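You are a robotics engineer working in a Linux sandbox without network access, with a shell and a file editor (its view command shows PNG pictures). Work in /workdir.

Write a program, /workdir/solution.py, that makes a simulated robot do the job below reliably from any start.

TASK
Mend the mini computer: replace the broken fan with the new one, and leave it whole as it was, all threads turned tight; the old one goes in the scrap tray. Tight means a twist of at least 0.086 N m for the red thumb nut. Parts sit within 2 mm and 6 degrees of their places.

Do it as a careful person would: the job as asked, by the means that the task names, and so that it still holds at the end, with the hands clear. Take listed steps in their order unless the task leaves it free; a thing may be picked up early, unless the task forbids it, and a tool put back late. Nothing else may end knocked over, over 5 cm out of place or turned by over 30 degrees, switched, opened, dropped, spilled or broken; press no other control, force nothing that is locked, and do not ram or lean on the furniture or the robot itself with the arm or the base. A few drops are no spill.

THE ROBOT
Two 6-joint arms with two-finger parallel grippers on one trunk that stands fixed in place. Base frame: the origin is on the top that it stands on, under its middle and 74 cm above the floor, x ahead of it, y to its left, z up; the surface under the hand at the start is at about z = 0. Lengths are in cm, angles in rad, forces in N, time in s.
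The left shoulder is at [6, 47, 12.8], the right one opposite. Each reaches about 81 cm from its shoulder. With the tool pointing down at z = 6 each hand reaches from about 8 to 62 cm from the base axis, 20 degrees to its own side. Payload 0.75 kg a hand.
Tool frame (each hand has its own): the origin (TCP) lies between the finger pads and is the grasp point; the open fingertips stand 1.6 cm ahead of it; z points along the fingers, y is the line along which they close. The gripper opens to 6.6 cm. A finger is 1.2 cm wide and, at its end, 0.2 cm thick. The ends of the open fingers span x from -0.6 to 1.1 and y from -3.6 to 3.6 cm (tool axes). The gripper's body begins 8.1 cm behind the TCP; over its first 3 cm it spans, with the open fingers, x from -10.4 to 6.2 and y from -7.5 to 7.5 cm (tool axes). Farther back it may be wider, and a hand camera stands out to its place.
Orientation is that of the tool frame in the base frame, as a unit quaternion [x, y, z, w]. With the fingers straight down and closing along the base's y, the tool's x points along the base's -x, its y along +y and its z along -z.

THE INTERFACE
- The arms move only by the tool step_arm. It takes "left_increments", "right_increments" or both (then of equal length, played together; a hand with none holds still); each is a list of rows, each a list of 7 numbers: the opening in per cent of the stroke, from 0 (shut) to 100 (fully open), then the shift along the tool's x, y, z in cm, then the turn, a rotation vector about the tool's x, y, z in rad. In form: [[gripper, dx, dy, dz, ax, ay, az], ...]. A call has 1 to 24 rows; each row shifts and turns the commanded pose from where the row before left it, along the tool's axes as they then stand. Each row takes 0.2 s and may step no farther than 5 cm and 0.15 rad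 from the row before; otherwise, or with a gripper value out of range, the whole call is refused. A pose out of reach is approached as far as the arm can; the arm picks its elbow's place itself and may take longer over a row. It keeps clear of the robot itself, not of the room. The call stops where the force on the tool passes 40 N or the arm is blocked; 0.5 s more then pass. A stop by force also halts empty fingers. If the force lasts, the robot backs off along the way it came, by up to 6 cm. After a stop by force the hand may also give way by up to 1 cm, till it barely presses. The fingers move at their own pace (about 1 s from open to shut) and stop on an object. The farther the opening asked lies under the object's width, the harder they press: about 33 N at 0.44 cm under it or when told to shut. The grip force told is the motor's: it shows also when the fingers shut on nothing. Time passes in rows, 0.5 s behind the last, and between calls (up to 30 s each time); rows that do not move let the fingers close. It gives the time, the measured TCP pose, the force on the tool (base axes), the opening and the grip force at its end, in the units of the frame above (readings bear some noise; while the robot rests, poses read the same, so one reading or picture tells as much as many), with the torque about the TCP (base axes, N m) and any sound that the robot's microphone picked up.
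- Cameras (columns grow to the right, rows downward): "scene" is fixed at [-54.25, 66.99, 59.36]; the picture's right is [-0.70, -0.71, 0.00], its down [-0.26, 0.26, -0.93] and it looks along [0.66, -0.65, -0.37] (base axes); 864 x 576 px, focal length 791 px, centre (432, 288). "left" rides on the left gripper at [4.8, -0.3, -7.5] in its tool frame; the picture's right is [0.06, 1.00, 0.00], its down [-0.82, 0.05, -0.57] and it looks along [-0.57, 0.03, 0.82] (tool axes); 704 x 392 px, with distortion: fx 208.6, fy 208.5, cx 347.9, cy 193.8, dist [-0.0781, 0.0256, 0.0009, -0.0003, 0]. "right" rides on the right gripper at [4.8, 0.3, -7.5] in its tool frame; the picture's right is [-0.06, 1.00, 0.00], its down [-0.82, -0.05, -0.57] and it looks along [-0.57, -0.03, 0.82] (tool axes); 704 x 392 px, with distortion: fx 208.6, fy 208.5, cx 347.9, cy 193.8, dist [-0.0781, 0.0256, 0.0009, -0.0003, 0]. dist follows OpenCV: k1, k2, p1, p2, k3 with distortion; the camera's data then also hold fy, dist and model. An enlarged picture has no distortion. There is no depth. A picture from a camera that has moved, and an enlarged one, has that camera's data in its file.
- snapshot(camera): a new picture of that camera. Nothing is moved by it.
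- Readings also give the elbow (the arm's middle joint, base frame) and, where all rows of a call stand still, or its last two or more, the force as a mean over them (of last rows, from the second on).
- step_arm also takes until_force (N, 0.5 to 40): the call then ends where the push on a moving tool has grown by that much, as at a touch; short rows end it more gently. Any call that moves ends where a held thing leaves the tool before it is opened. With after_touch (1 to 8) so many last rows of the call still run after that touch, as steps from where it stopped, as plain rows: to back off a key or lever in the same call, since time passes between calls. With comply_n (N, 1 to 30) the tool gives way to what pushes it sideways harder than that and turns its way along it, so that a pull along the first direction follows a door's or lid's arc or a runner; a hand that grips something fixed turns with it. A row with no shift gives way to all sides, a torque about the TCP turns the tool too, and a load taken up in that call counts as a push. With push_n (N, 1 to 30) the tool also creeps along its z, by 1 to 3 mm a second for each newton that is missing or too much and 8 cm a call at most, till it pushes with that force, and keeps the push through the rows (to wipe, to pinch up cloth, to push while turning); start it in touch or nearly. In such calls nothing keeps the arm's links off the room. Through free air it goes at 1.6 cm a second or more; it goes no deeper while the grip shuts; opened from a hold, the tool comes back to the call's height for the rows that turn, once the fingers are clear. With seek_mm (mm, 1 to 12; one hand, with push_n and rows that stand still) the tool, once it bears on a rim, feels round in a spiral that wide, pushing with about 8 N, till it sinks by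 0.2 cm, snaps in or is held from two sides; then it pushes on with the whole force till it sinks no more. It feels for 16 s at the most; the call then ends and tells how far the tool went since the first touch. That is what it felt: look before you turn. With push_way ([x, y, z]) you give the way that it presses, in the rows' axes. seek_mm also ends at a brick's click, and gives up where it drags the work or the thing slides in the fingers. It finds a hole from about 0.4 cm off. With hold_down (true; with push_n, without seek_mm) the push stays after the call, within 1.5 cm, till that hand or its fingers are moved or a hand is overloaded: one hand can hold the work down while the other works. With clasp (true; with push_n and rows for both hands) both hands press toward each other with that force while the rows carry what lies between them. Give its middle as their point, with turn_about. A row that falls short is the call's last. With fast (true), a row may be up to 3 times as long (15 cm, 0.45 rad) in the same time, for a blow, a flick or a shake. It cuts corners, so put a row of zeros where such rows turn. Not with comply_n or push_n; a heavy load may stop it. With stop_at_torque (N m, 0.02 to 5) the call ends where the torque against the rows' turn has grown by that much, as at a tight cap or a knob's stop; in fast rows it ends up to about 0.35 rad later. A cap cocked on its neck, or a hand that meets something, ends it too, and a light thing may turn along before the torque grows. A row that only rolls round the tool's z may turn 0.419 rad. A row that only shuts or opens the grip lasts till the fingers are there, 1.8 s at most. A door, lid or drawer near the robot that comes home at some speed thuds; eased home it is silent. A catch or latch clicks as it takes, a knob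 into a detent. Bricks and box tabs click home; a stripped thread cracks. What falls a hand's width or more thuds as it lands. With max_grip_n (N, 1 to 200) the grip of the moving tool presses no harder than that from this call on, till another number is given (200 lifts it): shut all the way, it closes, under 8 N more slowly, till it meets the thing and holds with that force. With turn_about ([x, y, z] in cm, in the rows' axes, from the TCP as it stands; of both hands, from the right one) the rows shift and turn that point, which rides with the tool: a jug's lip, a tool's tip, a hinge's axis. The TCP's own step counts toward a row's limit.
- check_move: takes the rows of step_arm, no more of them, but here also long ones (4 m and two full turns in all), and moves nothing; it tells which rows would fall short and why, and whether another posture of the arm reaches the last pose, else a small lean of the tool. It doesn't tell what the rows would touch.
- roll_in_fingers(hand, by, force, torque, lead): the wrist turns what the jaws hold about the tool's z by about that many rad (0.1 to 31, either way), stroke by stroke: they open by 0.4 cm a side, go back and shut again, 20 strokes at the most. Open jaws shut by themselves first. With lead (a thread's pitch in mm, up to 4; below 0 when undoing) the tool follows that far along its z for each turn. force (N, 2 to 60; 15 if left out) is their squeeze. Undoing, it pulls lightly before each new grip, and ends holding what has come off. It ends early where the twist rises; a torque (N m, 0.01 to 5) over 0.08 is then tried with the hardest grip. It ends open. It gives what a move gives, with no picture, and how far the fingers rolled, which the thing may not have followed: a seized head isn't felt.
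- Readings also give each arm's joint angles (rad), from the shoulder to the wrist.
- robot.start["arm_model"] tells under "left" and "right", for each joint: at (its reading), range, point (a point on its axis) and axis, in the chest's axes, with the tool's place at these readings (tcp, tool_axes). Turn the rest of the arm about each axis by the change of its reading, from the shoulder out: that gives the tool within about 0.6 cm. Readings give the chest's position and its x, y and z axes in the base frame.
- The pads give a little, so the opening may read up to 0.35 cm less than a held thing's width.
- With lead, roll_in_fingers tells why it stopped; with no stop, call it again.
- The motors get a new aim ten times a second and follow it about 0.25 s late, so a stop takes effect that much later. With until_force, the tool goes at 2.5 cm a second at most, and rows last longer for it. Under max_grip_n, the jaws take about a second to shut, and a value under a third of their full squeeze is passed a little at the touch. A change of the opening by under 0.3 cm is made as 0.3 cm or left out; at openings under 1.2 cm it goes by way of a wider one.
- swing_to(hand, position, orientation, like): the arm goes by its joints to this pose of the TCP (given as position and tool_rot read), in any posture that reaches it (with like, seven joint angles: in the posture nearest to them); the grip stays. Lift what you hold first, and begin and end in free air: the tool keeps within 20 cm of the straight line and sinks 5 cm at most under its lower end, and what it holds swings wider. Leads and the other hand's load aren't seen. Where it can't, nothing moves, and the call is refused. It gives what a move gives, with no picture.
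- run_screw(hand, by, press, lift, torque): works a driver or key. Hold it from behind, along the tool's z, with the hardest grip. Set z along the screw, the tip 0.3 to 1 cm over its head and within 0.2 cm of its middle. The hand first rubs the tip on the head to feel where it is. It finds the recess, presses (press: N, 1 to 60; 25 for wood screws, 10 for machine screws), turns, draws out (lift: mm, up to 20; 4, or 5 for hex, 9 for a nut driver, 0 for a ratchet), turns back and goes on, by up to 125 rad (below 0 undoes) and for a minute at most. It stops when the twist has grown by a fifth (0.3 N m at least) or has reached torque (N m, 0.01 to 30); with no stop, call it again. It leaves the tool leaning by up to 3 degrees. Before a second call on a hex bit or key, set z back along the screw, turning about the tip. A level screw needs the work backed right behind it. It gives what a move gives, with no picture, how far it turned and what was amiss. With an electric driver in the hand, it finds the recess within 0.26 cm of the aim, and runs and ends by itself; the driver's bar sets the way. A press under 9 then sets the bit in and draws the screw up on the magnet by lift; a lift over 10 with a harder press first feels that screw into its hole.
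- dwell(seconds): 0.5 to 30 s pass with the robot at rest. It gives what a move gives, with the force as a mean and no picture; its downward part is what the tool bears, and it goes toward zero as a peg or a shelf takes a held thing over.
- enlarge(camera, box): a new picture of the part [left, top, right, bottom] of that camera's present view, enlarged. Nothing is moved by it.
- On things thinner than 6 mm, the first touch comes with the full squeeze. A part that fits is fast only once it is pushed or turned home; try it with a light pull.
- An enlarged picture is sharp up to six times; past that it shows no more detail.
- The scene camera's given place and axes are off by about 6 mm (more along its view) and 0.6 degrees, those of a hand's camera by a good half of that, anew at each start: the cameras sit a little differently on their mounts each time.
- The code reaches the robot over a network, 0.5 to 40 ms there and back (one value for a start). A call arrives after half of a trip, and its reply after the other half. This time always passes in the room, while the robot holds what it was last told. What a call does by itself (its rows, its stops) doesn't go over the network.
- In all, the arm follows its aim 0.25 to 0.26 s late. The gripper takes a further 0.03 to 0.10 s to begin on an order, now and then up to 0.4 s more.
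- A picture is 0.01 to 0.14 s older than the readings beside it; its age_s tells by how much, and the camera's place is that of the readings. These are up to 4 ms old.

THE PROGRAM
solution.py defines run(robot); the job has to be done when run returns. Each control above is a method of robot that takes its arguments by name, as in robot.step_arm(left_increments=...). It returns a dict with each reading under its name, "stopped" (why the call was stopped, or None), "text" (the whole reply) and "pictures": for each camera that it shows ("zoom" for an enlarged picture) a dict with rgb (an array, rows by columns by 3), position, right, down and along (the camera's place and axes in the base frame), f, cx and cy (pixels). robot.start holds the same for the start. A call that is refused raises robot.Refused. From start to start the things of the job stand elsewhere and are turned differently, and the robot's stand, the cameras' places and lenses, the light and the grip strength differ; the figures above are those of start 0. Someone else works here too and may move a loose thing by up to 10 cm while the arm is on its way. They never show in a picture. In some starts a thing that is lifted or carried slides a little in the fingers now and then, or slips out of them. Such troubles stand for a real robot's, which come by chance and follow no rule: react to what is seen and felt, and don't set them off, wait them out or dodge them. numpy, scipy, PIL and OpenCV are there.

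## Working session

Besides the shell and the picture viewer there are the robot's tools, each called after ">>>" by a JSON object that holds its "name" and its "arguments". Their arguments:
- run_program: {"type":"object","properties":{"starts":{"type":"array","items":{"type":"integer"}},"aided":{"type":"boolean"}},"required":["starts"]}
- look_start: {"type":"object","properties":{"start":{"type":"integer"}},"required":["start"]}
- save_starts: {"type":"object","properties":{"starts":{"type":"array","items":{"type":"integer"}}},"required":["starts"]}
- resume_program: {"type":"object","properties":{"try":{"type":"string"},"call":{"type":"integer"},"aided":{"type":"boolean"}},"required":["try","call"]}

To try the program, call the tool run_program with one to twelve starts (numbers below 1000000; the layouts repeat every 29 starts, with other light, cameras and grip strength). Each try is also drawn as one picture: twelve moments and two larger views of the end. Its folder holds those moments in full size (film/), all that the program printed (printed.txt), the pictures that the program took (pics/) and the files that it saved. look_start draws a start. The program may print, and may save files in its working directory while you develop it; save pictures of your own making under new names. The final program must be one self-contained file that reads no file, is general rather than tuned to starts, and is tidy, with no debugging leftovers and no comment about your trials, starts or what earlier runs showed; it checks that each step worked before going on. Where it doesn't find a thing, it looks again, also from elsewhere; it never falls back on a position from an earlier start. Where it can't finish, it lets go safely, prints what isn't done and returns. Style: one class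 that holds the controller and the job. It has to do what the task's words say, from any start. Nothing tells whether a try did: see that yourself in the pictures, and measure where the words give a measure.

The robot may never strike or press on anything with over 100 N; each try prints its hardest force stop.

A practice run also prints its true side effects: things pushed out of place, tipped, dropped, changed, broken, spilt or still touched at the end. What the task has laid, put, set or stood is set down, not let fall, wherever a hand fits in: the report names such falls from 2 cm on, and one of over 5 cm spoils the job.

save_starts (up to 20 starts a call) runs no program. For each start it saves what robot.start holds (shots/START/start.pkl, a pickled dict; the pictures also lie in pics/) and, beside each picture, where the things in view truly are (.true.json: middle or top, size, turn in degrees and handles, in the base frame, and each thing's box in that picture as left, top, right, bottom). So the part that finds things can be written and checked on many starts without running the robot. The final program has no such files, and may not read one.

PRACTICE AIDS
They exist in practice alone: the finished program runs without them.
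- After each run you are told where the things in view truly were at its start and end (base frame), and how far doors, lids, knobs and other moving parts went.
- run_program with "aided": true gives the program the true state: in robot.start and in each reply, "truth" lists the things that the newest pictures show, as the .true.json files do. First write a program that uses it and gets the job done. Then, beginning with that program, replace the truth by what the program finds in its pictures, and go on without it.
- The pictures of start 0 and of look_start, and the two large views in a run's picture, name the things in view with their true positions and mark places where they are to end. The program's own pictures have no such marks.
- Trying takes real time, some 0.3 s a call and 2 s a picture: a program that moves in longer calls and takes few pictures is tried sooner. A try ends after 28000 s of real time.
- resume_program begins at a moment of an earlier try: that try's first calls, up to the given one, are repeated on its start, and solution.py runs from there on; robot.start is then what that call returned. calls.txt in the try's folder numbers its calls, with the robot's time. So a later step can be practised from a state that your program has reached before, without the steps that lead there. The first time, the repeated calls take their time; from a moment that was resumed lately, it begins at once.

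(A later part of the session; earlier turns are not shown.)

```bash
cd /workdir; cat dev/job.py
```

```text
    # ------------------------------------------------------------ loose things
    def holds(self, arm, thing):
        return abs(self.width(arm) - thing.width + 0.1) < 0.35

    def close_on(self, arm, thing, where, force):
        """Shut the fingers on a thing that is at that pose."""
        hold = inv(self.tool(arm)) @ where
        self.jaws(arm, 0, max_grip_n=force)
        print('  shut', self.width(arm), self.now[arm.hand + '_finger_force'], (hold[:3, 3] * 10).round(1))  #D
        if not self.holds(arm, thing):
            raise RuntimeError(f'the fingers missed the {thing.name}')
        hold[1, 3] = 0
        arm.held, arm.hold, thing.pose = thing, hold, None

    def let_go(self, arm):
        arm.held = None
        self.jaws(arm, min(self.width(arm) + 1.3, FULL_OPEN))

    def best_grip(self, arm, thing):
        """The tool's pose in the frame of a loose thing; a plate's must suit the computer as well."""
        if thing.stud is not None:
            return max((grip_on(thing, yaw) for yaw in TWELFTHS), key=lambda grip: self.ease(arm, thing.pose @ grip, thing))
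        if arm is not self.worker or thing is self.old_fan:
            return max((grip_on(thing, yaw) for yaw in QUARTERS), key=lambda grip: self.ease(arm, thing.pose @ grip, thing))

        def merit(choice):
            frame, grip = choice
            camera_side = grip[:3, 0] @ self.binding > 0
            return self.ease(arm, frame @ grip, thing) + self.ease(arm, self.pc @ self.seat(thing) @ grip) + camera_side
        frames = [thing.pose @ level(0, 0, 0, turn) for turn in (QUARTERS if thing is self.new_fan else [0])]
        thing.pose, grip = max(product(frames, [grip_on(thing, yaw, self.binding) for yaw in QUARTERS]), key=merit)
        return grip

    def pick_up(self, arm, thing):
        self.jaws(arm, min(thing.width + 1.6, FULL_OPEN))
        self.travel(arm, level(0, 0, CLEAR - 2) @ thing.pose @ self.best_grip(arm, thing))
        self.see_loose(arm, thing, 3.0)
        thing.pose = flat(thing.pose, thing.pose[2, 3])
        grip = self.best_grip(arm, thing)
        self.travel(arm, level(0, 0, 3.5) @ thing.pose @ grip)
        self.see_loose(arm, thing, 1.0)
        self.settle(arm, level(0, 0, 1.5) @ thing.pose @ grip, 0.3, 0.3)
        self.see_loose(arm, thing, 0.5)
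        self.settle(arm, thing.pose @ grip, 0.12, 0.1, 16)
        self.close_on(arm, thing, thing.pose, thing.squeeze)
        self.rise(arm, self.aimed(arm)[2, 3] + 2.5)
        self.see_load(arm)

    def set_down(self, arm, spot, yaws=TWELFTHS, but=None):
        """Stand the held thing on a spot, with the easiest of those yaws of the hand."""
        thing, turn = arm.held, yaw_of(inv(arm.hold) @ DOWN)
        spot = max((spot @ level(0, 0, 0, yaw - turn) for yaw in yaws), key=lambda T: self.ease(arm, T @ inv(arm.hold), but))
        self.travel(arm, level(0, 0, 3.5) @ spot @ inv(arm.hold))
        with suppress(RuntimeError):
            self.see_load(arm)
        goal = spot @ inv(arm.hold)
        self.move(arm, level(0, 0, 1.5) @ goal, 0.7)
        self.settle(arm, level(0, 0, 1.2) @ goal, 0.3, 0.3)
        self.move(arm, level(0, 0, -0.5) @ goal, 0.15)
        print('  down', (twist(inv(spot) @ self.tool(arm) @ arm.hold) * MM).round(1), self.lift(arm))  #D
        if (self.tool(arm) - goal)[2, 3] > 0.6 or not self.holds(arm, thing):
            self.fixtures.append((spot, block(3, 3, 0, 2)))
            raise RuntimeError(f'the {thing.name} did not get down to its spot')
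        thing.pose = spot
        self.let_go(arm)
        self.rise(arm, spot[2, 3] + 6)

    def arm_for(self, spot, rather):
        """That arm if it reaches the spot, else the nearer one."""
        return min(self.arms, key=lambda arm: max(self.distance(arm, spot), 56.5) - 0.5 * (arm is rather))

    def fetch(self, arm, thing):
        """Get a loose thing into that hand, by way of the other one if that has it or alone reaches it."""
        other = self.other(arm)
        if thing.pose is not None and self.arm_for(thing.pose, arm) is other:
            self.pick_up(other, thing)
        if other.held is thing:
            self.set_down(other, self.free_spot(shared=True))
        if arm.held is not thing:
            self.pick_up(arm, thing)

    # ------------------------------------------------------------ holding the computer down
    def plan_hold(self, plate):
        """Choose the worker's grip on a plate together with the point and bearing at which the helper
        presses on the case: clear of everything, and so that a pull on the plate cannot tip the case."""
        spots = np.array([(x, y, CASE_TOP) for x in np.arange(-4.8, 4.9, 0.6) for y in np.arange(-4.8, 4.9, 0.6)
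                          if max(abs(x), abs(y)) > 3.5])
        edge = CASE_SOLID.max(0)[:2]
        pull = np.min([((CASE_WEIGHT + HOLD_FORCE) * edge - s * HOLD_FORCE * spots[:, :2]) / (edge - s * self.binding[:2])
                       for s in (1, -1)], (0, 2))
        spots, pull = apply(self.pc, spots[pull > 20]), pull[pull > 20]
        hand, far = hand_points(0)[::2], apply(self.pc, CASE_SOLID)[:, 0].max()
        grips = [grip_on(plate, yaw, self.binding) for yaw in QUARTERS]
        tools = [self.pc @ plate.place @ grip for grip in grips]
        swept = [np.vstack([solid, solid - (0, 0, 8)]) for solid in hand_solids(5.5)[1::2] + hand_solids(5.5)[-4:]]
        best = (-np.inf,)
        for spin in np.arange(-0.8, 0.81, 0.2):
            bearing = self.bearing(self.helper, self.pc) + spin
            path = np.vstack([apply(pressing((0, 0, 0), bearing, back), hand) for back in (0, 0.4, 1)])
            points = spots[:, None] + path
            low = np.maximum(points[..., 2] - CASE_TOP, 0) + 9 * (np.linalg.norm(path, axis=1) < 5)
            fixed = np.min([room(points, [(self.pc, STACK_SOLID)]), room(points, self.fixtures) - 4,
                            np.maximum(room(points, [(self.pc, CASE_SOLID)]), low),
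                            far + 2 + 0.5 * points[..., 2] - points[..., 0]], (0, 2))
            for grip, tool in zip(grips, tools):
                gap = np.minimum(fixed, room(points, [(tool, solid) for solid in swept]).min(1))
                merit = (10 * np.minimum(gap, 0.8) + np.minimum(gap, 1.5) + 0.5 * np.minimum(pull, 28) + 0.05 * pull
                         - abs(spin) + self.ease(self.worker, tool))
                k = merit.argmax()
                if merit[k] > best[0]:
                    best = (merit[k], grip, spots[k], bearing)
                    note = (apply(inv(self.pc), spots[k]).round(1), round(spin, 1), gap[k].round(2), pull[k].round(1), round(yaw_of(grip @ DOWN), 2), round(self.roll_for(self.worker, tool), 2))  #D
        print('  plan', *note)  #D
        return best[1:]

    def hold_down(self, point, bearing):
        """Press on the case with the helper's shut fingers, the wrist bent back to keep the hand low."""
        arm, outset = self.helper, pressing(point, bearing, 1)
        wrist = pose(apply(outset, WRIST))
        self.jaws(arm, 0, max_grip_n=8)
        self.cross(arm, level(*wrist[:2, 3], 19, self.bearing(arm, wrist)) @ DOWN)
        arm.parked, self.way_back = False, [arm.aim]
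        self.swing(arm, self.aim_for(arm, outset, np.r_[arm.aim[:3], 0, -0.8, 0]))
        for back in (0.6, 0.2):
            self.way_back.append(arm.aim)
            self.move(arm, pressing(point, bearing, back), 1.0)
        self.settle(arm, pressing(point, bearing, 0.15), 0.25, 0.3)
        self.way_back.append(arm.aim)
        goal, force = level(0, 0, -0.4) @ pressing(point, bearing, 0), 0.0
        self.move(arm, goal, 0.3)
        for _ in range(14):
            goal[:2, 3] -= 0.7 * (apply(self.tool(arm), (TIP_NEAR, 0, TIP)) - point)[:2]
            force += np.clip(HOLD_FORCE - self.lift(arm), 2, 5)
            q = self.aim_for(arm, goal)
            self.glide(arm, q - force * give(arm, q, point)[0], 3)
            print('  press', (apply(self.tool(arm), (TIP_NEAR, 0, TIP)) - point).round(2), self.now[arm.hand + '_ft_force'], self.lift(arm))  #D
            if self.lift(arm) > HOLD_FORCE - 1.5 or np.linalg.norm(self.now[arm.hand + '_ft_force']) > HOLD_FORCE + 1.5:
                return
        raise RuntimeError('the computer is not held down')

    def let_up(self):
        while len(self.way_back) > 1:
            self.glide(self.helper, self.way_back.pop(), 10)
        if self.way_back:
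            self.swing(self.helper, self.way_back[0])
            self.way_back = []

    # ------------------------------------------------------------ on the studs
    def on_studs(self, thing, height):
        """A thing's place at that height.  A plate is kept a little lower at the stud on which it binds,
        so that it binds there alone."""
        if thing.stud is not None:
            return level(*thing.stud[:2], height)
        tip = 0.028 * np.clip((height - self.seat(thing)[2, 3]) / 0.8, 0, 1)
        pivot = self.binding + (0, 0, thing.height / 2)
        return pose(pivot + (0, 0, height), tip * np.cross(UP, self.binding) / np.hypot(2, 2)) @ pose(-pivot)

    def see_both(self, case_only=True):
        """Where the thing in the worker's hand is in the computer's frame, from one picture of both."""
        arm = self.worker
        view = self.see_computer(arm, case_only=case_only)
        self.see_load(arm, view)
        return inv(arm.mount @ view.computer) @ arm.hold

    def take_plate(self, plate, grip):
        """Grip the top plate on the studs."""
        arm = self.worker
        self.jaws(arm, FULL_OPEN)
        self.travel(arm, level(0, 0, STUD_TOP + 1 - plate.place[2, 3]) @ self.pc @ plate.place @ grip)
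        self.see_plate(arm, plate, 1.5)
        self.move(arm, level(0, 0, 0.8) @ self.pc @ plate.place @ grip, 0.5)
        self.settle(arm, level(0, 0, 0.5) @ self.pc @ plate.place @ grip, 0.2, 0.2)
        self.see_plate(arm, plate)
        self.settle(arm, self.pc @ plate.place @ grip, 0.1, 0.07, 16)
        self.close_on(arm, plate, self.pc @ plate.place, plate.squeeze)

    def slide(self, plate, end, most):
        """Work the held plate along the studs to a height, step by step, steering it by sight.
        Tells whether it got there with that force at most and without lifting the case."""
        arm, plate.place = self.worker, self.see_both()
        rest, hold = self.pc, arm.hold
        way, fix, pull = np.sign(end - self.seat(plate)[2, 3] - 0.1), np.zeros(6), 0.0
        for _ in range(40):
            height = apply(plate.place, self.binding)[2]
            if way * (end - height) < 0.04:
                return True
            if way * pull > most or tilt_of(inv(rest) @ self.pc) > 0.025 or (self.pc - rest)[2, 3] > 0.3:
                return False
            height = max(height + 0.4 * way, self.seat(plate)[2, 3] - 0.15)
            goal = self.pc @ self.on_studs(plate, height) @ inv(arm.hold)
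            q = self.aim_for(arm, nudge(goal, fix))
            turns, soft = give(arm, q, apply(self.pc, self.binding + (0, 0, height)))
            self.shake(arm, q + turns * pull, 0.5, 8)
            miss = twist(inv(goal) @ self.tool(arm))
            fix -= miss * (0.5, 0.5, 0, 0.5, 0.5, 0.5)
            pull += miss[2] / soft
            plate.place = self.see_both()
            print('  slide', round(pull, 1), 'lift', self.lift(arm), 'studs', apply(plate.place, STUDS)[:, 2].round(2), (twist(plate.place) * MM).round(1), 'miss', (miss * MM).round(1), 'pivot', (twist(inv(hold) @ arm.hold) * MM).round(1), 'case', (twist(inv(rest) @ self.pc) * MM).round(1))  #D
            if tilt_of(inv(hold) @ arm.hold) > 0.07:
                self.binding = STUDS[(way * apply(inv(hold) @ arm.hold, STUDS)[:, 2]).argmin()]
                raise RuntimeError(f'the {plate.name} has cocked')
        return False

    def lift_off(self, plate):
        """Draw the top plate off the studs; where it sits tight, the helper holds the computer down."""
        grip, *press = self.plan_hold(plate)
        self.take_plate(plate, grip)
        if plate is self.old_fan or not self.slide(plate, STUD_TOP + 0.3, 7):
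            self.relax(self.worker)
            self.hold_down(*press)
            if not self.slide(plate, STUD_TOP + 0.3, 38):
                raise RuntimeError(f'the {plate.name} does not come off')
        plate.place = None
        self.rise(self.worker, CLEAR)
        self.let_up()

    def put_on(self, thing):
        """Bring the held thing over the studs and let their tips into it."""
        arm = self.worker
        if thing.stud is not None:
            arm.hold = arm.hold @ level(0, 0, 0, yaw_of(self.pc @ inv(arm.hold) @ DOWN) - self.bearing(arm, self.pc))
        holes = STUDS if thing.stud is None else np.zeros((1, 3))

        def tool_at(height):
            return self.pc @ self.on_studs(thing, height) @ inv(arm.hold)
        self.travel(arm, tool_at(STUD_TOP + 3) @ pose((-3.5, 0, 0)))
        self.see_computer(arm, 1.5)
        for _ in range(5):
            self.move(arm, self.drawn_in(arm, tool_at(STUD_TOP + 1.2)), 0.7)
            self.settle(arm, tool_at(STUD_TOP + 0.7), 0.15, 0.25)
            self.see_both(False)
            q = self.aim_for(arm, tool_at(STUD_TOP)) - arm.lag + arm.offset
            q[1] += 0.45 / forward(arm, q)[1][2, 1]
            self.settle(arm, forward(arm, q)[0], 0.06, 0.2, 20)
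            self.dip(arm, 1.3)
            self.shake(arm, self.lowered(arm, -0.3), 0.5, 8)
            place = self.see_both(False)
            off = apply(place, holes) - apply(self.on_studs(thing, STUD_TOP), holes)
            print('  dipped', (off * 10).round(1).tolist(), self.lift(arm))  #D
            if off[:, 2].min() < -0.12 and np.hypot(off[:, 0], off[:, 1]).max() < 0.15:
                thing.place = place
                return
        raise RuntimeError(f'the {thing.name} does not go onto the studs')

    # ------------------------------------------------------------ the nuts
    def over_nut(self, nut, roll, above=0.0):
        """The tool's pose in line with a nut on its stud, the wrist rolled to that angle."""
        goal = self.pc @ level(0, 0, above) @ flat(nut.place, nut.place[2, 3]) @ grip_on(nut, 0)
        return goal @ pose(turn=(0, 0, self.aim_for(self.worker, goal)[5] - roll))

    def approach_nut(self, nut):
        arm = self.worker
        self.jaws(arm, nut.width + 1.3)
        self.travel(arm, self.over_nut(nut, 0, 2.5))
        self.see_computer(arm, 1.5)
        self.settle(arm, self.over_nut(nut, 0, 1.4), 0.25, 0.3)

    def take_nut(self, nut, roll, force):
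        """Grip a nut on its stud with the wrist rolled to that angle.  Gives its height over its seat."""
        arm = self.worker
        self.roll(arm, roll)
        rise = self.see_nut(arm, nut)
        goal = self.over_nut(nut, roll)
        miss = twist(inv(goal) @ self.tool(arm))
        if np.hypot(*miss[:2]) > 0.09 or abs(miss[2]) > 0.18:
            self.settle(arm, goal, 0.1, 0.18)
        self.close_on(arm, nut, self.pc @ nut.place, force)
        return rise

    def unscrew(self, nut):
        arm = self.worker
        self.approach_nut(nut)
        for stroke in range(14):
            rise = self.take_nut(nut, -ROLL, nut.squeeze if stroke else HARDEST)
            self.roll(arm, ROLL)
            if rise > THREAD - 0.09:
                before = self.tool(arm)[2, 3]
                self.dip(arm, -1.6)
                print('  pull', round(self.tool(arm)[2, 3] - before, 2), self.lift(arm))  #D
                if self.tool(arm)[2, 3] > before + 0.6:
                    nut.place = None
                    self.rise(arm, CLEAR)
                    self.see_load(arm)
                    return
                self.dip(arm, 1.6)
            self.let_go(arm)
        raise RuntimeError('a thumb nut does not come off')

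    def screw_on(self, nut):
        arm = self.worker
        if nut.place is None:
            self.fetch(arm, nut)
            self.put_on(nut)
            self.relax(arm)
            self.let_go(arm)
        self.approach_nut(nut)
        for _ in range(12):
            if self.take_nut(nut, ROLL, nut.squeeze) < 0.11:
                self.let_go(arm)
                return self.tighten(nut)
            self.dip(arm, 0.4)
            self.roll(arm, -ROLL)
            self.dip(arm, -0.4)
            self.let_go(arm)
        raise RuntimeError('a thumb nut does not go down its thread')

    def turn_on(self, angle):
        """Roll the worker's wrist the tightening way.  Gives the torque against it, friction included."""
        arm = self.worker
        self.play(arm, [arm.aim - angle * np.eye(6)[5]] * 2)
        return -forward(arm, self.joints(arm))[0][:3, 2] @ self.now[arm.hand + '_wrist_torque']

    def tighten(self, nut):
        """Turn a nut that is near its seat in small steps till its twist is well over what is asked."""
        arm = self.worker
        friction = [self.turn_on(0.12) for _ in range(10)][1:]
        print('  friction', np.round(friction, 2), np.mean(friction).round(3))  #D
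        for _ in range(4):
            self.take_nut(nut, ROLL, HARDEST)
            twists, tight = [0.0], False
            while arm.aim[5] > 0.25 - ROLL and not tight:
                twists.append(self.turn_on(0.08 if twists[-1] > 0.05 else 0.25) - np.mean(friction))
                tight = np.mean(twists[-2:]) > 1.9 * TIGHT or min(twists[-7:]) > 1.2 * TIGHT
            print('  twists', np.round(twists, 2), self.width(arm))  #D
            self.let_go(arm)
            if tight:
                if self.see_nut(arm, nut) > 0.08:
                    raise RuntimeError('a thumb nut has jammed above its seat')
                print(f'Thumb nut tightened to about {np.mean(twists[-2:]):.2f} N m.')
                return
        raise RuntimeError('a thumb nut does not get tight')

    # ------------------------------------------------------------ the steps
    def survey(self):
        if self.pc is None:
            self.find_computer(self.worker)
        for arm in (self.helper, self.worker):
            if not arm.gauged:
                self.gauge(arm)
        for thing in (self.tray, self.new_fan):
            if thing.pose is None:
                self.find(self.helper, thing)

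    def take_off(self, thing):
        """Take the top thing off the studs and, unless it is scrap, stand it on the table."""
        if thing.place is not None:
            (self.lift_off if thing.stud is None else self.unscrew)(thing)
        if self.worker.held is thing and thing is not self.old_fan:
            self.set_down(self.worker, self.free_spot(shared=False))

    def scrap(self, fan):
        def inside():
            return fan.pose is not None and (np.abs(apply(inv(self.tray.pose), fan.pose[:3, 3]) - (0, 0, TRAY_FLOOR))
                                             < (2.7, 3.7, 0.5)).all()
        if inside():
            return
        arm = self.arm_for(self.tray.pose, self.worker)
        self.fetch(arm, fan)
        middle = flat(self.tray.pose)
        self.travel(arm, level(*middle[:2, 3], 22, self.bearing(arm, middle)) @ level(3.5, 0, 0) @ DOWN)
        self.see_loose(arm, self.tray, 3.0)
        self.set_down(arm, flat(self.tray.pose, TRAY_FLOOR), (0, np.pi), self.tray)
        self.rise(arm, 20)
        self.see_loose(arm, fan, 1.0)
        self.see_loose(arm, self.tray, 1.0)
        if not inside():
            raise RuntimeError(f'the {fan.name} is not in the tray')

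    def fit_plate(self, plate):
        arm, seat = self.worker, self.seat(plate)
        if plate.place is None:
            self.fetch(arm, plate)
            self.put_on(plate)
        else:
            grips = [grip_on(plate, yaw, self.binding) for yaw in QUARTERS]
            self.take_plate(plate, max(grips, key=lambda grip: self.ease(arm, self.pc @ plate.place @ grip)))
        self.slide(plate, seat[2, 3], 36)
        self.relax(arm)
        self.let_go(arm)
        self.rise(arm, 11)
        self.see_plate(arm, plate)
        if np.abs(apply(plate.place, STUDS) - apply(seat, STUDS)).max() > 0.13:
            raise RuntimeError(f'the {plate.name} is not home')

    def withdraw(self):
        for arm in self.arms:
            self.park(arm)

    def regain(self):
        """After a step went wrong: free the hands, and look for what has been moved or dropped."""
        for arm in (self.worker, self.helper):
            if arm is self.helper:
                self.let_up()
            if arm.parked:
                continue
            thing = arm.held
            self.relax(arm)
            if thing is None or thing.place is not None:
                self.let_go(arm)
            elif not self.holds(arm, thing):
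                thing.pose, thing.astray = flat(self.tool(arm) @ arm.hold), True
                self.let_go(arm)
            self.rise(arm, CLEAR)
        if self.lost:
            self.find_computer(self.worker)
        for thing in self.things:
            if thing.astray:
                self.find(self.arm_for(thing.pose, self.worker), thing)
        for arm in self.arms:
            if arm.held is not None:
                self.set_down(arm, self.free_spot(shared=arm is self.helper or arm.held is self.old_fan))

    def attempt(self, step, things):
        """Do a step, trying again from wherever a failed try has left things.  Tells whether it is done."""
        for tries in range(8):
            try:
                if tries:
                    self.regain()
                step(*things)
                return True
            except (RuntimeError, self.robot.Refused) as trouble:
                print('Trouble:', trouble)
                fail(self, trouble)  #D
        return False

    def mend(self):
        first, second = self.nuts
        steps = [('find the things', self.survey),
                 ('undo the first nut', self.take_off, first), ('undo the second nut', self.take_off, second),
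                 ('take off the guard', self.take_off, self.guard), ('take off the filter', self.take_off, self.filter),
                 ('take off the broken fan', self.take_off, self.old_fan), ('scrap the broken fan', self.scrap, self.old_fan),
                 ('fit the new fan', self.fit_plate, self.new_fan), ('fit the filter', self.fit_plate, self.filter),
                 ('fit the guard', self.fit_plate, self.guard),
                 ('screw on the first nut', self.screw_on, first), ('screw on the second nut', self.screw_on, second),
                 ('withdraw the hands', self.withdraw)]
        for done, (_, step, *things) in enumerate(steps):
            if not begin(self, done, steps[done][0]): continue  #D
            if not self.attempt(step, things):
                self.lost = False
                for thing in self.things:
                    thing.astray = False
                for last in (self.regain, self.withdraw):
                    with suppress(RuntimeError, self.robot.Refused):
                        last()
                print('Not done:', '; '.join(name for name, *_ in steps[done:]))
                return
        print('The computer is mended.')


def run(robot):
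    Mender(robot).mend()
```

```bash
cd /workdir; cat dev/geo.py dev/things.py
```

```text
"""Replace the fan of the mini computer.

Lengths are in cm, angles in rad.  A pose is a 4 x 4 matrix.  A thing's own frame has its origin
in the middle of its underside.
"""
from contextlib import suppress
from itertools import product
from types import SimpleNamespace

import cv2
import numpy as np
from scipy.optimize import least_squares
from scipy.spatial.transform import Rotation


# ---------------------------------------------------------------- poses

def pose(shift=(0, 0, 0), turn=(0, 0, 0)):
    """Pose from a position and a rotation vector."""
    T = np.eye(4)
    T[:3, :3] = Rotation.from_rotvec(turn).as_matrix()
    T[:3, 3] = shift
    return T


def level(x, y, z, yaw=0.0):
    return pose((x, y, z), (0, 0, yaw))


def inv(T):
    out = np.eye(4)
    out[:3, :3] = T[:3, :3].T
    out[:3, 3] = -T[:3, :3].T @ T[:3, 3]
    return out


def apply(T, points):
    return np.asarray(points, float) @ T[:3, :3].T + T[:3, 3]


def turn_of(T):
    return Rotation.from_matrix(T[:3, :3]).as_rotvec()


def yaw_of(T):
    return np.arctan2(T[1, 0], T[0, 0])


def tilt_of(T):
    return np.arccos(min(1.0, T[2, 2]))


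def twist(T):
    """Position and rotation vector of a pose, as six numbers."""
    return np.r_[T[:3, 3], turn_of(T)]


def nudge(T, step):
    return T @ pose(step[:3], step[3:])


def wrap(angle, period=2 * np.pi):
    return (angle + period / 2) % period - period / 2


def flat(T, z=0.0):
    """The level pose at that height which lies nearest to T."""
    return level(T[0, 3], T[1, 3], z, yaw_of(T))


DOWN = pose(turn=(0, np.pi, 0))       # fingers down, camera looking along +x


# ---------------------------------------------------------------- kinematics

JOINTS = [0, 1, 3, 4, 5, 6]           # the readings that belong to real joints
STIFFNESS = np.array([43, 265, 227, 78, 37, 10.4])     # of the joints, N m per rad


def forward(arm, q):
    """Tool pose and Jacobian at the joint angles q."""
    R, t, axes, points = np.eye(3), np.zeros(3), [], []
    turns = Rotation.from_rotvec(arm.axes * (q - arm.zero)[:, None]).as_matrix()
    for axis, point, turn in zip(arm.axes, arm.points, turns):
        axes.append(R @ axis)
        points.append(R @ point + t)
        t = t + R @ (point - turn @ point)
        R = R @ turn
    T = np.eye(4)
    T[:3, :3], T[:3, 3] = R, t
    T = T @ arm.tool
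    return T, np.vstack([np.cross(axes, T[:3, 3] - np.array(points)).T, np.transpose(axes)])


def inverse(arm, goal, q):
    """Joint angles near q that give the tool pose, or None."""
    q = np.array(q, float)
    for _ in range(60):
        T, jacobian = forward(arm, q)
        miss = np.r_[goal[:3, 3] - T[:3, 3], turn_of(goal @ inv(T))]
        if np.abs(miss).max() < 1e-6:
            return q
        step = np.linalg.lstsq(jacobian, miss, rcond=None)[0]
        q += step * min(1.0, 0.3 / np.abs(step).max())
    return None


def give(arm, q, point):
    """How far the joints, and a point on the tool, give way to one newton that pushes it upward."""
    T, jacobian = forward(arm, q)
    lever = jacobian[2] + np.cross(jacobian[3:].T, point - T[:3, 3])[:, 2]
    turns = lever / 100 / STIFFNESS
    return turns, lever @ turns


# ---------------------------------------------------------------- outlines and solids
# An outline is an array of edge points: position, tangent and the normal of the face that must
# be turned to the camera for the point to show.

UP = (0, 0, 1)


def line(a, b, n, face=UP):
    a, b = np.array(a, float), np.array(b, float)
    along = (np.arange(n) + 0.5) / n
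    return np.c_[a + np.outer(along, b - a), np.tile(np.r_[(b - a) / np.linalg.norm(b - a), face], (n, 1))]


def ring(x, y, z, radius, n, side=0):
    """A level circle; side is 1 for the foot of an outer wall and -1 for that of an inner wall."""
    a = (np.arange(n) + 0.5) / n * 2 * np.pi
    c, s, o = np.cos(a), np.sin(a), np.zeros(n)
    return np.c_[x + radius * c, y + radius * s, o + z, -s, c, o, side * c, side * s, o + (side == 0)]


def rectangle(half_x, half_y, z, corner, n):
    return np.vstack([side for s in (1, -1) for side in (
        line((s * half_x, corner - half_y, z), (s * half_x, half_y - corner, z), n),
        line((corner - half_x, s * half_y, z), (half_x - corner, s * half_y, z), n))])


def moved(T, outline):
    R = T[:3, :3].T
    return np.c_[apply(T, outline[:, :3]), outline[:, 3:6] @ R, outline[:, 6:] @ R]


def fourfold(*outlines):
    return np.vstack([moved(level(0, 0, 0, k * np.pi / 2), o) for k in range(4) for o in outlines])


def block(half_x, half_y, low, high):
    return np.array([(x, y, z) for x in (-half_x, half_x) for y in (-half_y, half_y) for z in (low, high)])


def drum(x, y, radius, low, high):
    return np.vstack([ring(x, y, z, radius, 16)[:, :3] for z in (low, high)])


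def room(points, blocks):
    """Each point's distance from the nearest of the blocks, given as (pose, corner points)."""
    gaps = []
    for frame, solid in blocks:
        local = apply(inv(frame), points)
        gaps.append(np.linalg.norm(local - np.clip(local, solid.min(0), solid.max(0)), axis=-1))
    return np.min(gaps, 0)


# ---------------------------------------------------------------- the hand

TIP = 1.6                             # fingertips ahead of the TCP
TIP_NEAR, TIP_FAR, TIP_THICK = 0.871, -0.132, 0.155


def finger_outline(width):
    parts = []
    for s in (1, -1):
        near, far = np.array([TIP_NEAR, s * width / 2, TIP]), np.array([TIP_FAR, s * width / 2, TIP])
        back = near + (0, s * TIP_THICK, 0)
        up_back, up_far = np.array([0.182, s * 0.509, -1]), np.array([-0.349, s * 0.098, -1])
        face = (1, 0, -1)
        parts += [line(0.9 * near + 0.1 * far, 0.1 * near + 0.9 * far, 20, face),
                  line(back + 0.08 * up_back, back + 0.9 * up_back, 20, face),
                  line(far + 0.1 * up_far, far + 2.0 * up_far, 20, face)]
    return np.vstack(parts)


def finger_solids(width):
    """Corner points of convex solids that cover what the fingers hide from the hand camera."""
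    solids = []
    for s in (1, -1):
        y = width / 2
        tip = [(TIP_NEAR, y, TIP), (TIP_FAR, y, TIP), (TIP_NEAR, y + TIP_THICK, TIP),
               (1.8, y + 2.7, -3.4), (-2.6, y + 0.6, -5.4), (1.9, y + 0.5, -4.0)]
        root = [(2.85, y + 0.5, -4.2), (2.85, y + 3.6, -4.2), (-2.6, y + 0.6, -5.4),
                (2.0, y + 6.0, -6.0), (2.0, y + 0.5, -7.0)]
        solids += [np.array(tip) * (1, s, 1), np.array(root) * (1, s, 1)]
    return solids


def hand_solids(opening):
    """Blocks that cover the hand: the fingers in slices, their rail, the camera, a bracket, the wrist."""
    spans = [(max(TIP_FAR - 0.35 * back, -2.6), min(TIP_NEAR + 0.18 * back, 2.6),
              min(opening / 2 + TIP_THICK + 0.51 * back, 7.5), TIP - back, TIP - back + 0.5)
             for back in np.arange(0.5, 10.1, 0.5)]
    spans += [(-2.6, 2.6, 7.5, -11.1, -8.1), (2.6, 6.2, 1.6, -11.1, -7.0),
              (-10.4, -2.6, 2.2, -13.5, -9.5), (-3.8, 3.8, 3.8, -22.0, -11.1)]
    return [block((near - far) / 2, half, low, high) + ((near + far) / 2, 0, 0) for far, near, half, low, high in spans]


def hand_points(opening):
    """Points spread through the hand, at most 1.5 cm apart."""
    grids = [np.meshgrid(*(np.linspace(low, high, int((high - low) / 1.5) + 2)
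                           for low, high in zip(solid.min(0), solid.max(0)))) for solid in hand_solids(opening)]
    return np.vstack([np.reshape(grid, (3, -1)).T for grid in grids])


def pressing(point, bearing, back):
    """Pose of the tool that leans on a point along a bearing (back = 0), or is on its way there (up to 1)."""
    return (level(0, 0, 8 * back) @ level(*point, bearing) @ pose(turn=(0, -1.08 - 0.17 * back, 0))
            @ DOWN @ pose((-TIP_NEAR, 0, -TIP - 9 * back)))


# ---------------------------------------------------------------- pictures

def project(pic, points):
    """Pixels of points that are given in the camera's frame."""
    u = points[..., :2] / np.maximum(points[..., 2:], 0.05)
    if pic.get('dist') is not None:
        k1, k2, p1, p2, k3 = pic['dist']
        x, y = u[..., 0], u[..., 1]
        r2 = np.minimum(x * x + y * y, 6.0)
        s = 1 + r2 * (k1 + r2 * (k2 + r2 * k3))
        u = np.stack([x * s + 2 * p1 * x * y + p2 * (r2 + 2 * x * x),
                      y * s + 2 * p2 * x * y + p1 * (r2 + 2 * y * y)], -1)
    return u * (pic['f'], pic.get('fy', pic['f'])) + (pic['cx'] - 0.5, pic['cy'] - 0.5)


def view_of(pic, camera, solids=()):
    """A picture made ready for edge finding; solids (camera frame) hide what lies behind them."""
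    rgb = np.asarray(pic['rgb'])
    view = SimpleNamespace(pic=pic, camera=camera, rgb=rgb, free=np.ones(rgb.shape[:2], np.uint8))
    view.smooth = cv2.GaussianBlur(np.sqrt(rgb.astype(np.float32) * 255 + 255), (0, 0), 0.8)
    view.free[:3] = view.free[-3:] = view.free[:, :3] = view.free[:, -3:] = 0
    return hiding(view, solids)


def hiding(view, solids):
    """The same view with more solids (camera frame) masked out."""
    free = view.free.copy()
    for solid in solids:
        hull = cv2.convexHull(np.clip(project(view.pic, solid), -20000, 20000).round().astype(np.int32))
        cv2.fillConvexPoly(free, hull, 0)
        cv2.polylines(free, [hull], True, 0, 7)
    return SimpleNamespace(**{**vars(view), 'free': free})


def showing(view, outline, T):
    """The points of an outline that the view shows, with the thing at T in the camera's frame."""
    seen = moved(T, outline)
    u = project(view.pic, seen[:, :3]).round().astype(int)
    h, w = view.free.shape
    ok = (seen[:, 2] > 1) & (u >= 0).all(1) & (u[:, 0] < w) & (u[:, 1] < h)
    ok &= (seen[:, :3] * seen[:, 6:]).sum(1) < -0.06 * np.linalg.norm(seen[:, :3], axis=1)
    ok[ok] = view.free[u[ok, 1], u[ok, 0]] > 0
    return outline[ok]


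def nearest_edges(view, outline, T, reach):
    """Search across each outline point for a picture edge: its pixel, the normal, and if found."""
    u = project(view.pic, apply(T, outline[:, :3]))
    along = project(view.pic, apply(T, outline[:, :3] + 0.01 * outline[:, 3:6])) - u
    along /= np.linalg.norm(along, axis=1, keepdims=True) + 1e-12
    normal = np.c_[along[:, 1], -along[:, 0]]
    steps = np.arange(-reach - 1, reach + 1.01, 0.5)
    grid = (u[:, None, None] + steps[None, :, None, None] * normal[:, None, None]
            + np.array([-1.5, 0, 1.5])[None, None, :, None] * along[:, None, None])
    grid = grid.astype(np.float32).reshape(len(u), -1, 2)
    strip = cv2.remap(view.smooth, grid[..., 0], grid[..., 1], cv2.INTER_LINEAR, borderMode=cv2.BORDER_REPLICATE)
    strip = strip.reshape(len(u), len(steps), 3, 3).mean(2)
    slope = np.linalg.norm(strip[:, 2:] - strip[:, :-2], axis=2)
    steps, inner = steps[1:-1], slope[:, 1:-1]
    peaks = (inner >= slope[:, 2:]) & (inner > slope[:, :-2]) & (inner > 2.0)
    merit = peaks * np.sqrt(inner) * np.exp(-0.5 * (steps[1:-1] / (0.7 * reach)) ** 2)
    k, i = merit.argmax(1) + 1, np.arange(len(u))
    a, b, c = slope[i, k - 1], slope[i, k], slope[i, k + 1]
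    offset = steps[k] + 0.25 * np.clip((a - c) / np.minimum(a - 2 * b + c, -1e-9), -1, 1)
    return u + offset[:, None] * normal, normal, merit.max(1) > 0


def fit(view, outline, start, spread, reaches=(6, 4, 3, 2, 2)):
    """Fit a thing's pose (camera frame) to the picture's edges.

    spread tells how far the pose may lie from start, along and about the thing's own axes.
    Gives the pose and the share of the visible outline that lies on edges.
    """
    T, prior = start, np.diag(1 / np.square(spread))
    for reach in reaches:
        seen = showing(view, outline, T)
        if len(seen) < 12:
            return T, 0.0
        points = seen[:, :3]
        edge, normal, found = nearest_edges(view, seen, T, reach)
        for _ in range(3):
            u = project(view.pic, apply(T, points))
            miss = ((edge - u) * normal).sum(1)
            slopes = np.stack([((project(view.pic, apply(nudge(T, d), points)) - u) * normal).sum(1)
                               for d in np.eye(6) * 1e-4], 1) * 1e4
            weight = found / (1 + (miss / (0.25 * reach)) ** 2) / (0.5 * reach) ** 2
            T = nudge(T, np.linalg.solve(slopes.T @ (slopes * weight[:, None]) + prior,
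                                         slopes.T @ (weight * miss) - prior @ twist(inv(start) @ T)))
    return T, float(np.mean(found & (np.abs(miss) < 0.8)))


def from_above(view, frame, half, cell):
    """The picture laid out on a square of the xy plane of frame, and which cells it shows."""
    g = np.arange(-half, half + cell / 2, cell)
    x, y = np.meshgrid(g, g)
    points = apply(inv(view.camera) @ frame, np.stack([x, y, 0 * x], -1))
    u = project(view.pic, points).astype(np.float32)
    blur = 0.4 * cell * view.pic['f'] / max(np.median(points[..., 2]), 5.0)
    smooth = cv2.GaussianBlur(view.smooth, (0, 0), blur) if blur > 0.8 else view.smooth
    shown = cv2.remap(view.free, u[..., 0], u[..., 1], cv2.INTER_NEAREST) * (points[..., 2] > 1)
    return cv2.remap(smooth, u[..., 0], u[..., 1], cv2.INTER_LINEAR, borderMode=cv2.BORDER_REPLICATE), shown


def tinted(image, hue):
    """Which pixels of a smoothed picture are strongly coloured in that hue (degrees)."""
    hsv = cv2.cvtColor(np.square(image / 256), cv2.COLOR_RGB2HSV)
    return (np.abs(wrap(hsv[..., 0] - hue, 360)) < 18) & (hsv[..., 1] > 0.4)


def matches(view, model, frame, reach, yaws, cell, count, apart):
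    """Poses on the plane of frame where the model's top edges lie on picture edges, the best first."""
    outline = model.parts[0][0]
    top = outline[(np.abs(outline[:, 2] - model.height) < 0.2) & (outline[:, 8] > 0.5)]
    size = int(np.ceil(np.hypot(top[:, 0], top[:, 1]).max() / cell)) + 1
    steps = int(np.ceil(reach / cell))
    image, shown = from_above(view, frame @ level(0, 0, model.height), (size + steps) * cell, cell)
    gx, gy = (cv2.Sobel(image, cv2.CV_32F, *d, scale=1 / 8) for d in ((1, 0), (0, 1)))
    gain = shown / ((gx * gx + gy * gy).sum(2) + 9.0)
    field = np.dstack([(gx * gx - gy * gy).sum(2) * gain, 2 * (gx * gy).sum(2) * gain]).astype(np.float32)
    field = cv2.GaussianBlur(field, (0, 0), 0.7)
    scores = []
    for yaw in yaws:
        turned = moved(level(0, 0, 0, yaw), top)
        col, row = (turned[:, :2] / cell + size).round().astype(int).T
        tx, ty = turned[:, 3], turned[:, 4]
        stencil = np.zeros((2 * size + 1, 2 * size + 1, 2), np.float32)
        np.add.at(stencil, (row, col), np.c_[ty * ty - tx * tx, -2 * tx * ty] / len(top))
        scores.append(cv2.matchTemplate(field, stencil, cv2.TM_CCORR))
    best, which = np.max(scores, 0), np.argmax(scores, 0)
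    if model.hue is not None:
        share = cv2.blur((tinted(image, model.hue) * shown).astype(np.float32), (int(1.5 * size),) * 2)
        best *= np.minimum(share[size:-size, size:-size] / 0.15, 1)
    found = []
    for _ in range(count):
        row, col = np.unravel_index(best.argmax(), best.shape)
        if best[row, col] < 0.1:
            break
        found.append(frame @ level((col - steps) * cell, (row - steps) * cell, 0, yaws[which[row, col]]))
        cv2.circle(best, (int(col), int(row)), int(apart / cell), 0, -1)
    return found


def track(view, model, T, spread, reaches=(6, 4, 3, 2, 2), parts=None):
    """Fit a model, or only its first parts, starting from the pose T (camera frame)."""
    middle = level(0, 0, model.height)
    outline = np.vstack([showing(hiding(view, [apply(T, s) for s in solids]), part, T)
                         for part, solids in model.parts[:parts]])
    T, share = fit(view, moved(inv(middle), outline), T @ middle, spread, reaches)
    return T @ inv(middle), share


def locate(view, model, guess, reach, turn, doubt):
    """Search a view for a model near a guess (base frame); doubt is that of the camera's tilt.

    Gives the best pose (camera frame) and its share of edges.
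    """
    spread = (0.5, 0.5, 0.2 + 15 * doubt, doubt, doubt, 0.1)
    yaws = np.arange(-int(turn / 0.06), int(turn / 0.06) + 1) * 0.06
    best = (None, 0.0)
    for rise in sorted(np.arange(-4, 5) * 0.45, key=abs)[:1 + 2 * int(1 + 45 * doubt)]:
        for place in matches(view, model, guess @ level(0, 0, rise), reach, yaws, model.cell, 2, 0.6):
            T, share = track(view, model, inv(view.camera) @ place, spread, (8, 6, 4, 3, 2), 1)
            if share > 0.4:
                best = max(best, track(view, model, T, spread, (8, 5, 3, 2, 2)), key=lambda found: found[1])
            if best[1] > 0.8:
                return best
    return best


# ---------------------------------------------------------------- the things
# A model has parts, each an outline with the solids that can hide it; the first part is the one
# searched for, on a grid of that cell size.  period is the turn after which it looks the same.

HALF = 2.5                            # half the side of the fans, the filter and the guard
STUDS = np.array([(-2.0, -2.0, 0.0), (2.0, 2.0, 0.0)])
CASE_TOP, SINK_TOP, STUD_TOP = 3.97, 5.2, 8.8
NUT_RADIUS, NUT_HEIGHT = 0.8, 1.1
THREAD = 0.42                         # how far a nut rises before it is free
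TIGHT = 0.086                         # the least twist of a tight nut, N m
TRAY_FLOOR = 0.4
CASE_WEIGHT = 11.0
HARDEST = 200                         # a grip limit that limits nothing


def plate_outline(height, opening):
    return np.vstack([fourfold(line((HALF, -2.1, height), (HALF, 2.1, height), 30), ring(2, 2, height, 0.22, 16)),
                      ring(0, 0, height, opening, 100)])


CASE = rectangle(7.975, 6.47, CASE_TOP, 0.5, 55)
CASE_SOLID, STACK_SOLID = block(8, 6.5, 0, CASE_TOP), block(2.7, 2.7, 0, STUD_TOP)
GUARD = np.vstack([plate_outline(0.5, 2.18)]
                  + [ring(0, 0, 0.33, r + s, n) for r, n in ((0.6, 16), (1.145, 28), (1.69, 40)) for s in (-0.09, 0.09)])
FILTER = plate_outline(0.6, 2.285)
FAN = np.vstack([plate_outline(1.5, 2.28), ring(0, 0, 1.47, 0.905, 48), ring(0, 0, 1.47, 0.2, 12)])
NUT = np.vstack([ring(0, 0, NUT_HEIGHT - 0.02, 0.78, 48), ring(0, 0, NUT_HEIGHT - 0.02, 0.225, 16),
                 ring(0, 0, 0.02, 0.78, 40, side=1)])
TRAY = rectangle(5.45, 6.45, 2.75, 1.2, 40)


def new_thing(name, outline, solid, period, hue=None, cell=0.06, bite=0.0, squeeze=HARDEST, stud=None):
    """pose is where the thing lies loose, place where it sits in the computer's frame, and astray that it
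    has to be looked for.  The fingers take it with their tips bite below its top, and with that squeeze."""
    return SimpleNamespace(name=name, parts=[(outline, [])], solid=solid, height=solid[:, 2].max(),
                           width=np.ptp(solid[:, 0]).round(1), period=period, hue=hue, cell=cell, bite=bite,
                           squeeze=squeeze, stud=stud, pose=None, place=None, astray=False)


def new_plate(name, outline, height, bite, hue=None):
    return new_thing(name, outline, block(HALF, HALF, 0, height), np.pi / 2, hue, bite=bite)


def new_nut(stud):
    solid = np.vstack([drum(0, 0, NUT_RADIUS, 0, NUT_HEIGHT), ((NUT_RADIUS, 0, 0), (-NUT_RADIUS, 0, 0))])
    return new_thing('thumb nut', NUT, solid, 0.0, hue=0, cell=0.05, bite=0.72, squeeze=15, stud=stud)


def grip_on(thing, yaw, near=(0, 0, 0)):
    """The tool's pose in the frame of a thing that it takes: a nut in line with the wrist, a plate with
    the pads toward the point near."""
    ahead = 0.0 if thing.stud is not None else 0.8 * np.dot((np.cos(yaw), np.sin(yaw), 0), near) + 0.37
    return level(0, 0, thing.height - thing.bite + TIP, yaw) @ DOWN @ pose((-ahead, 0, 0))
```

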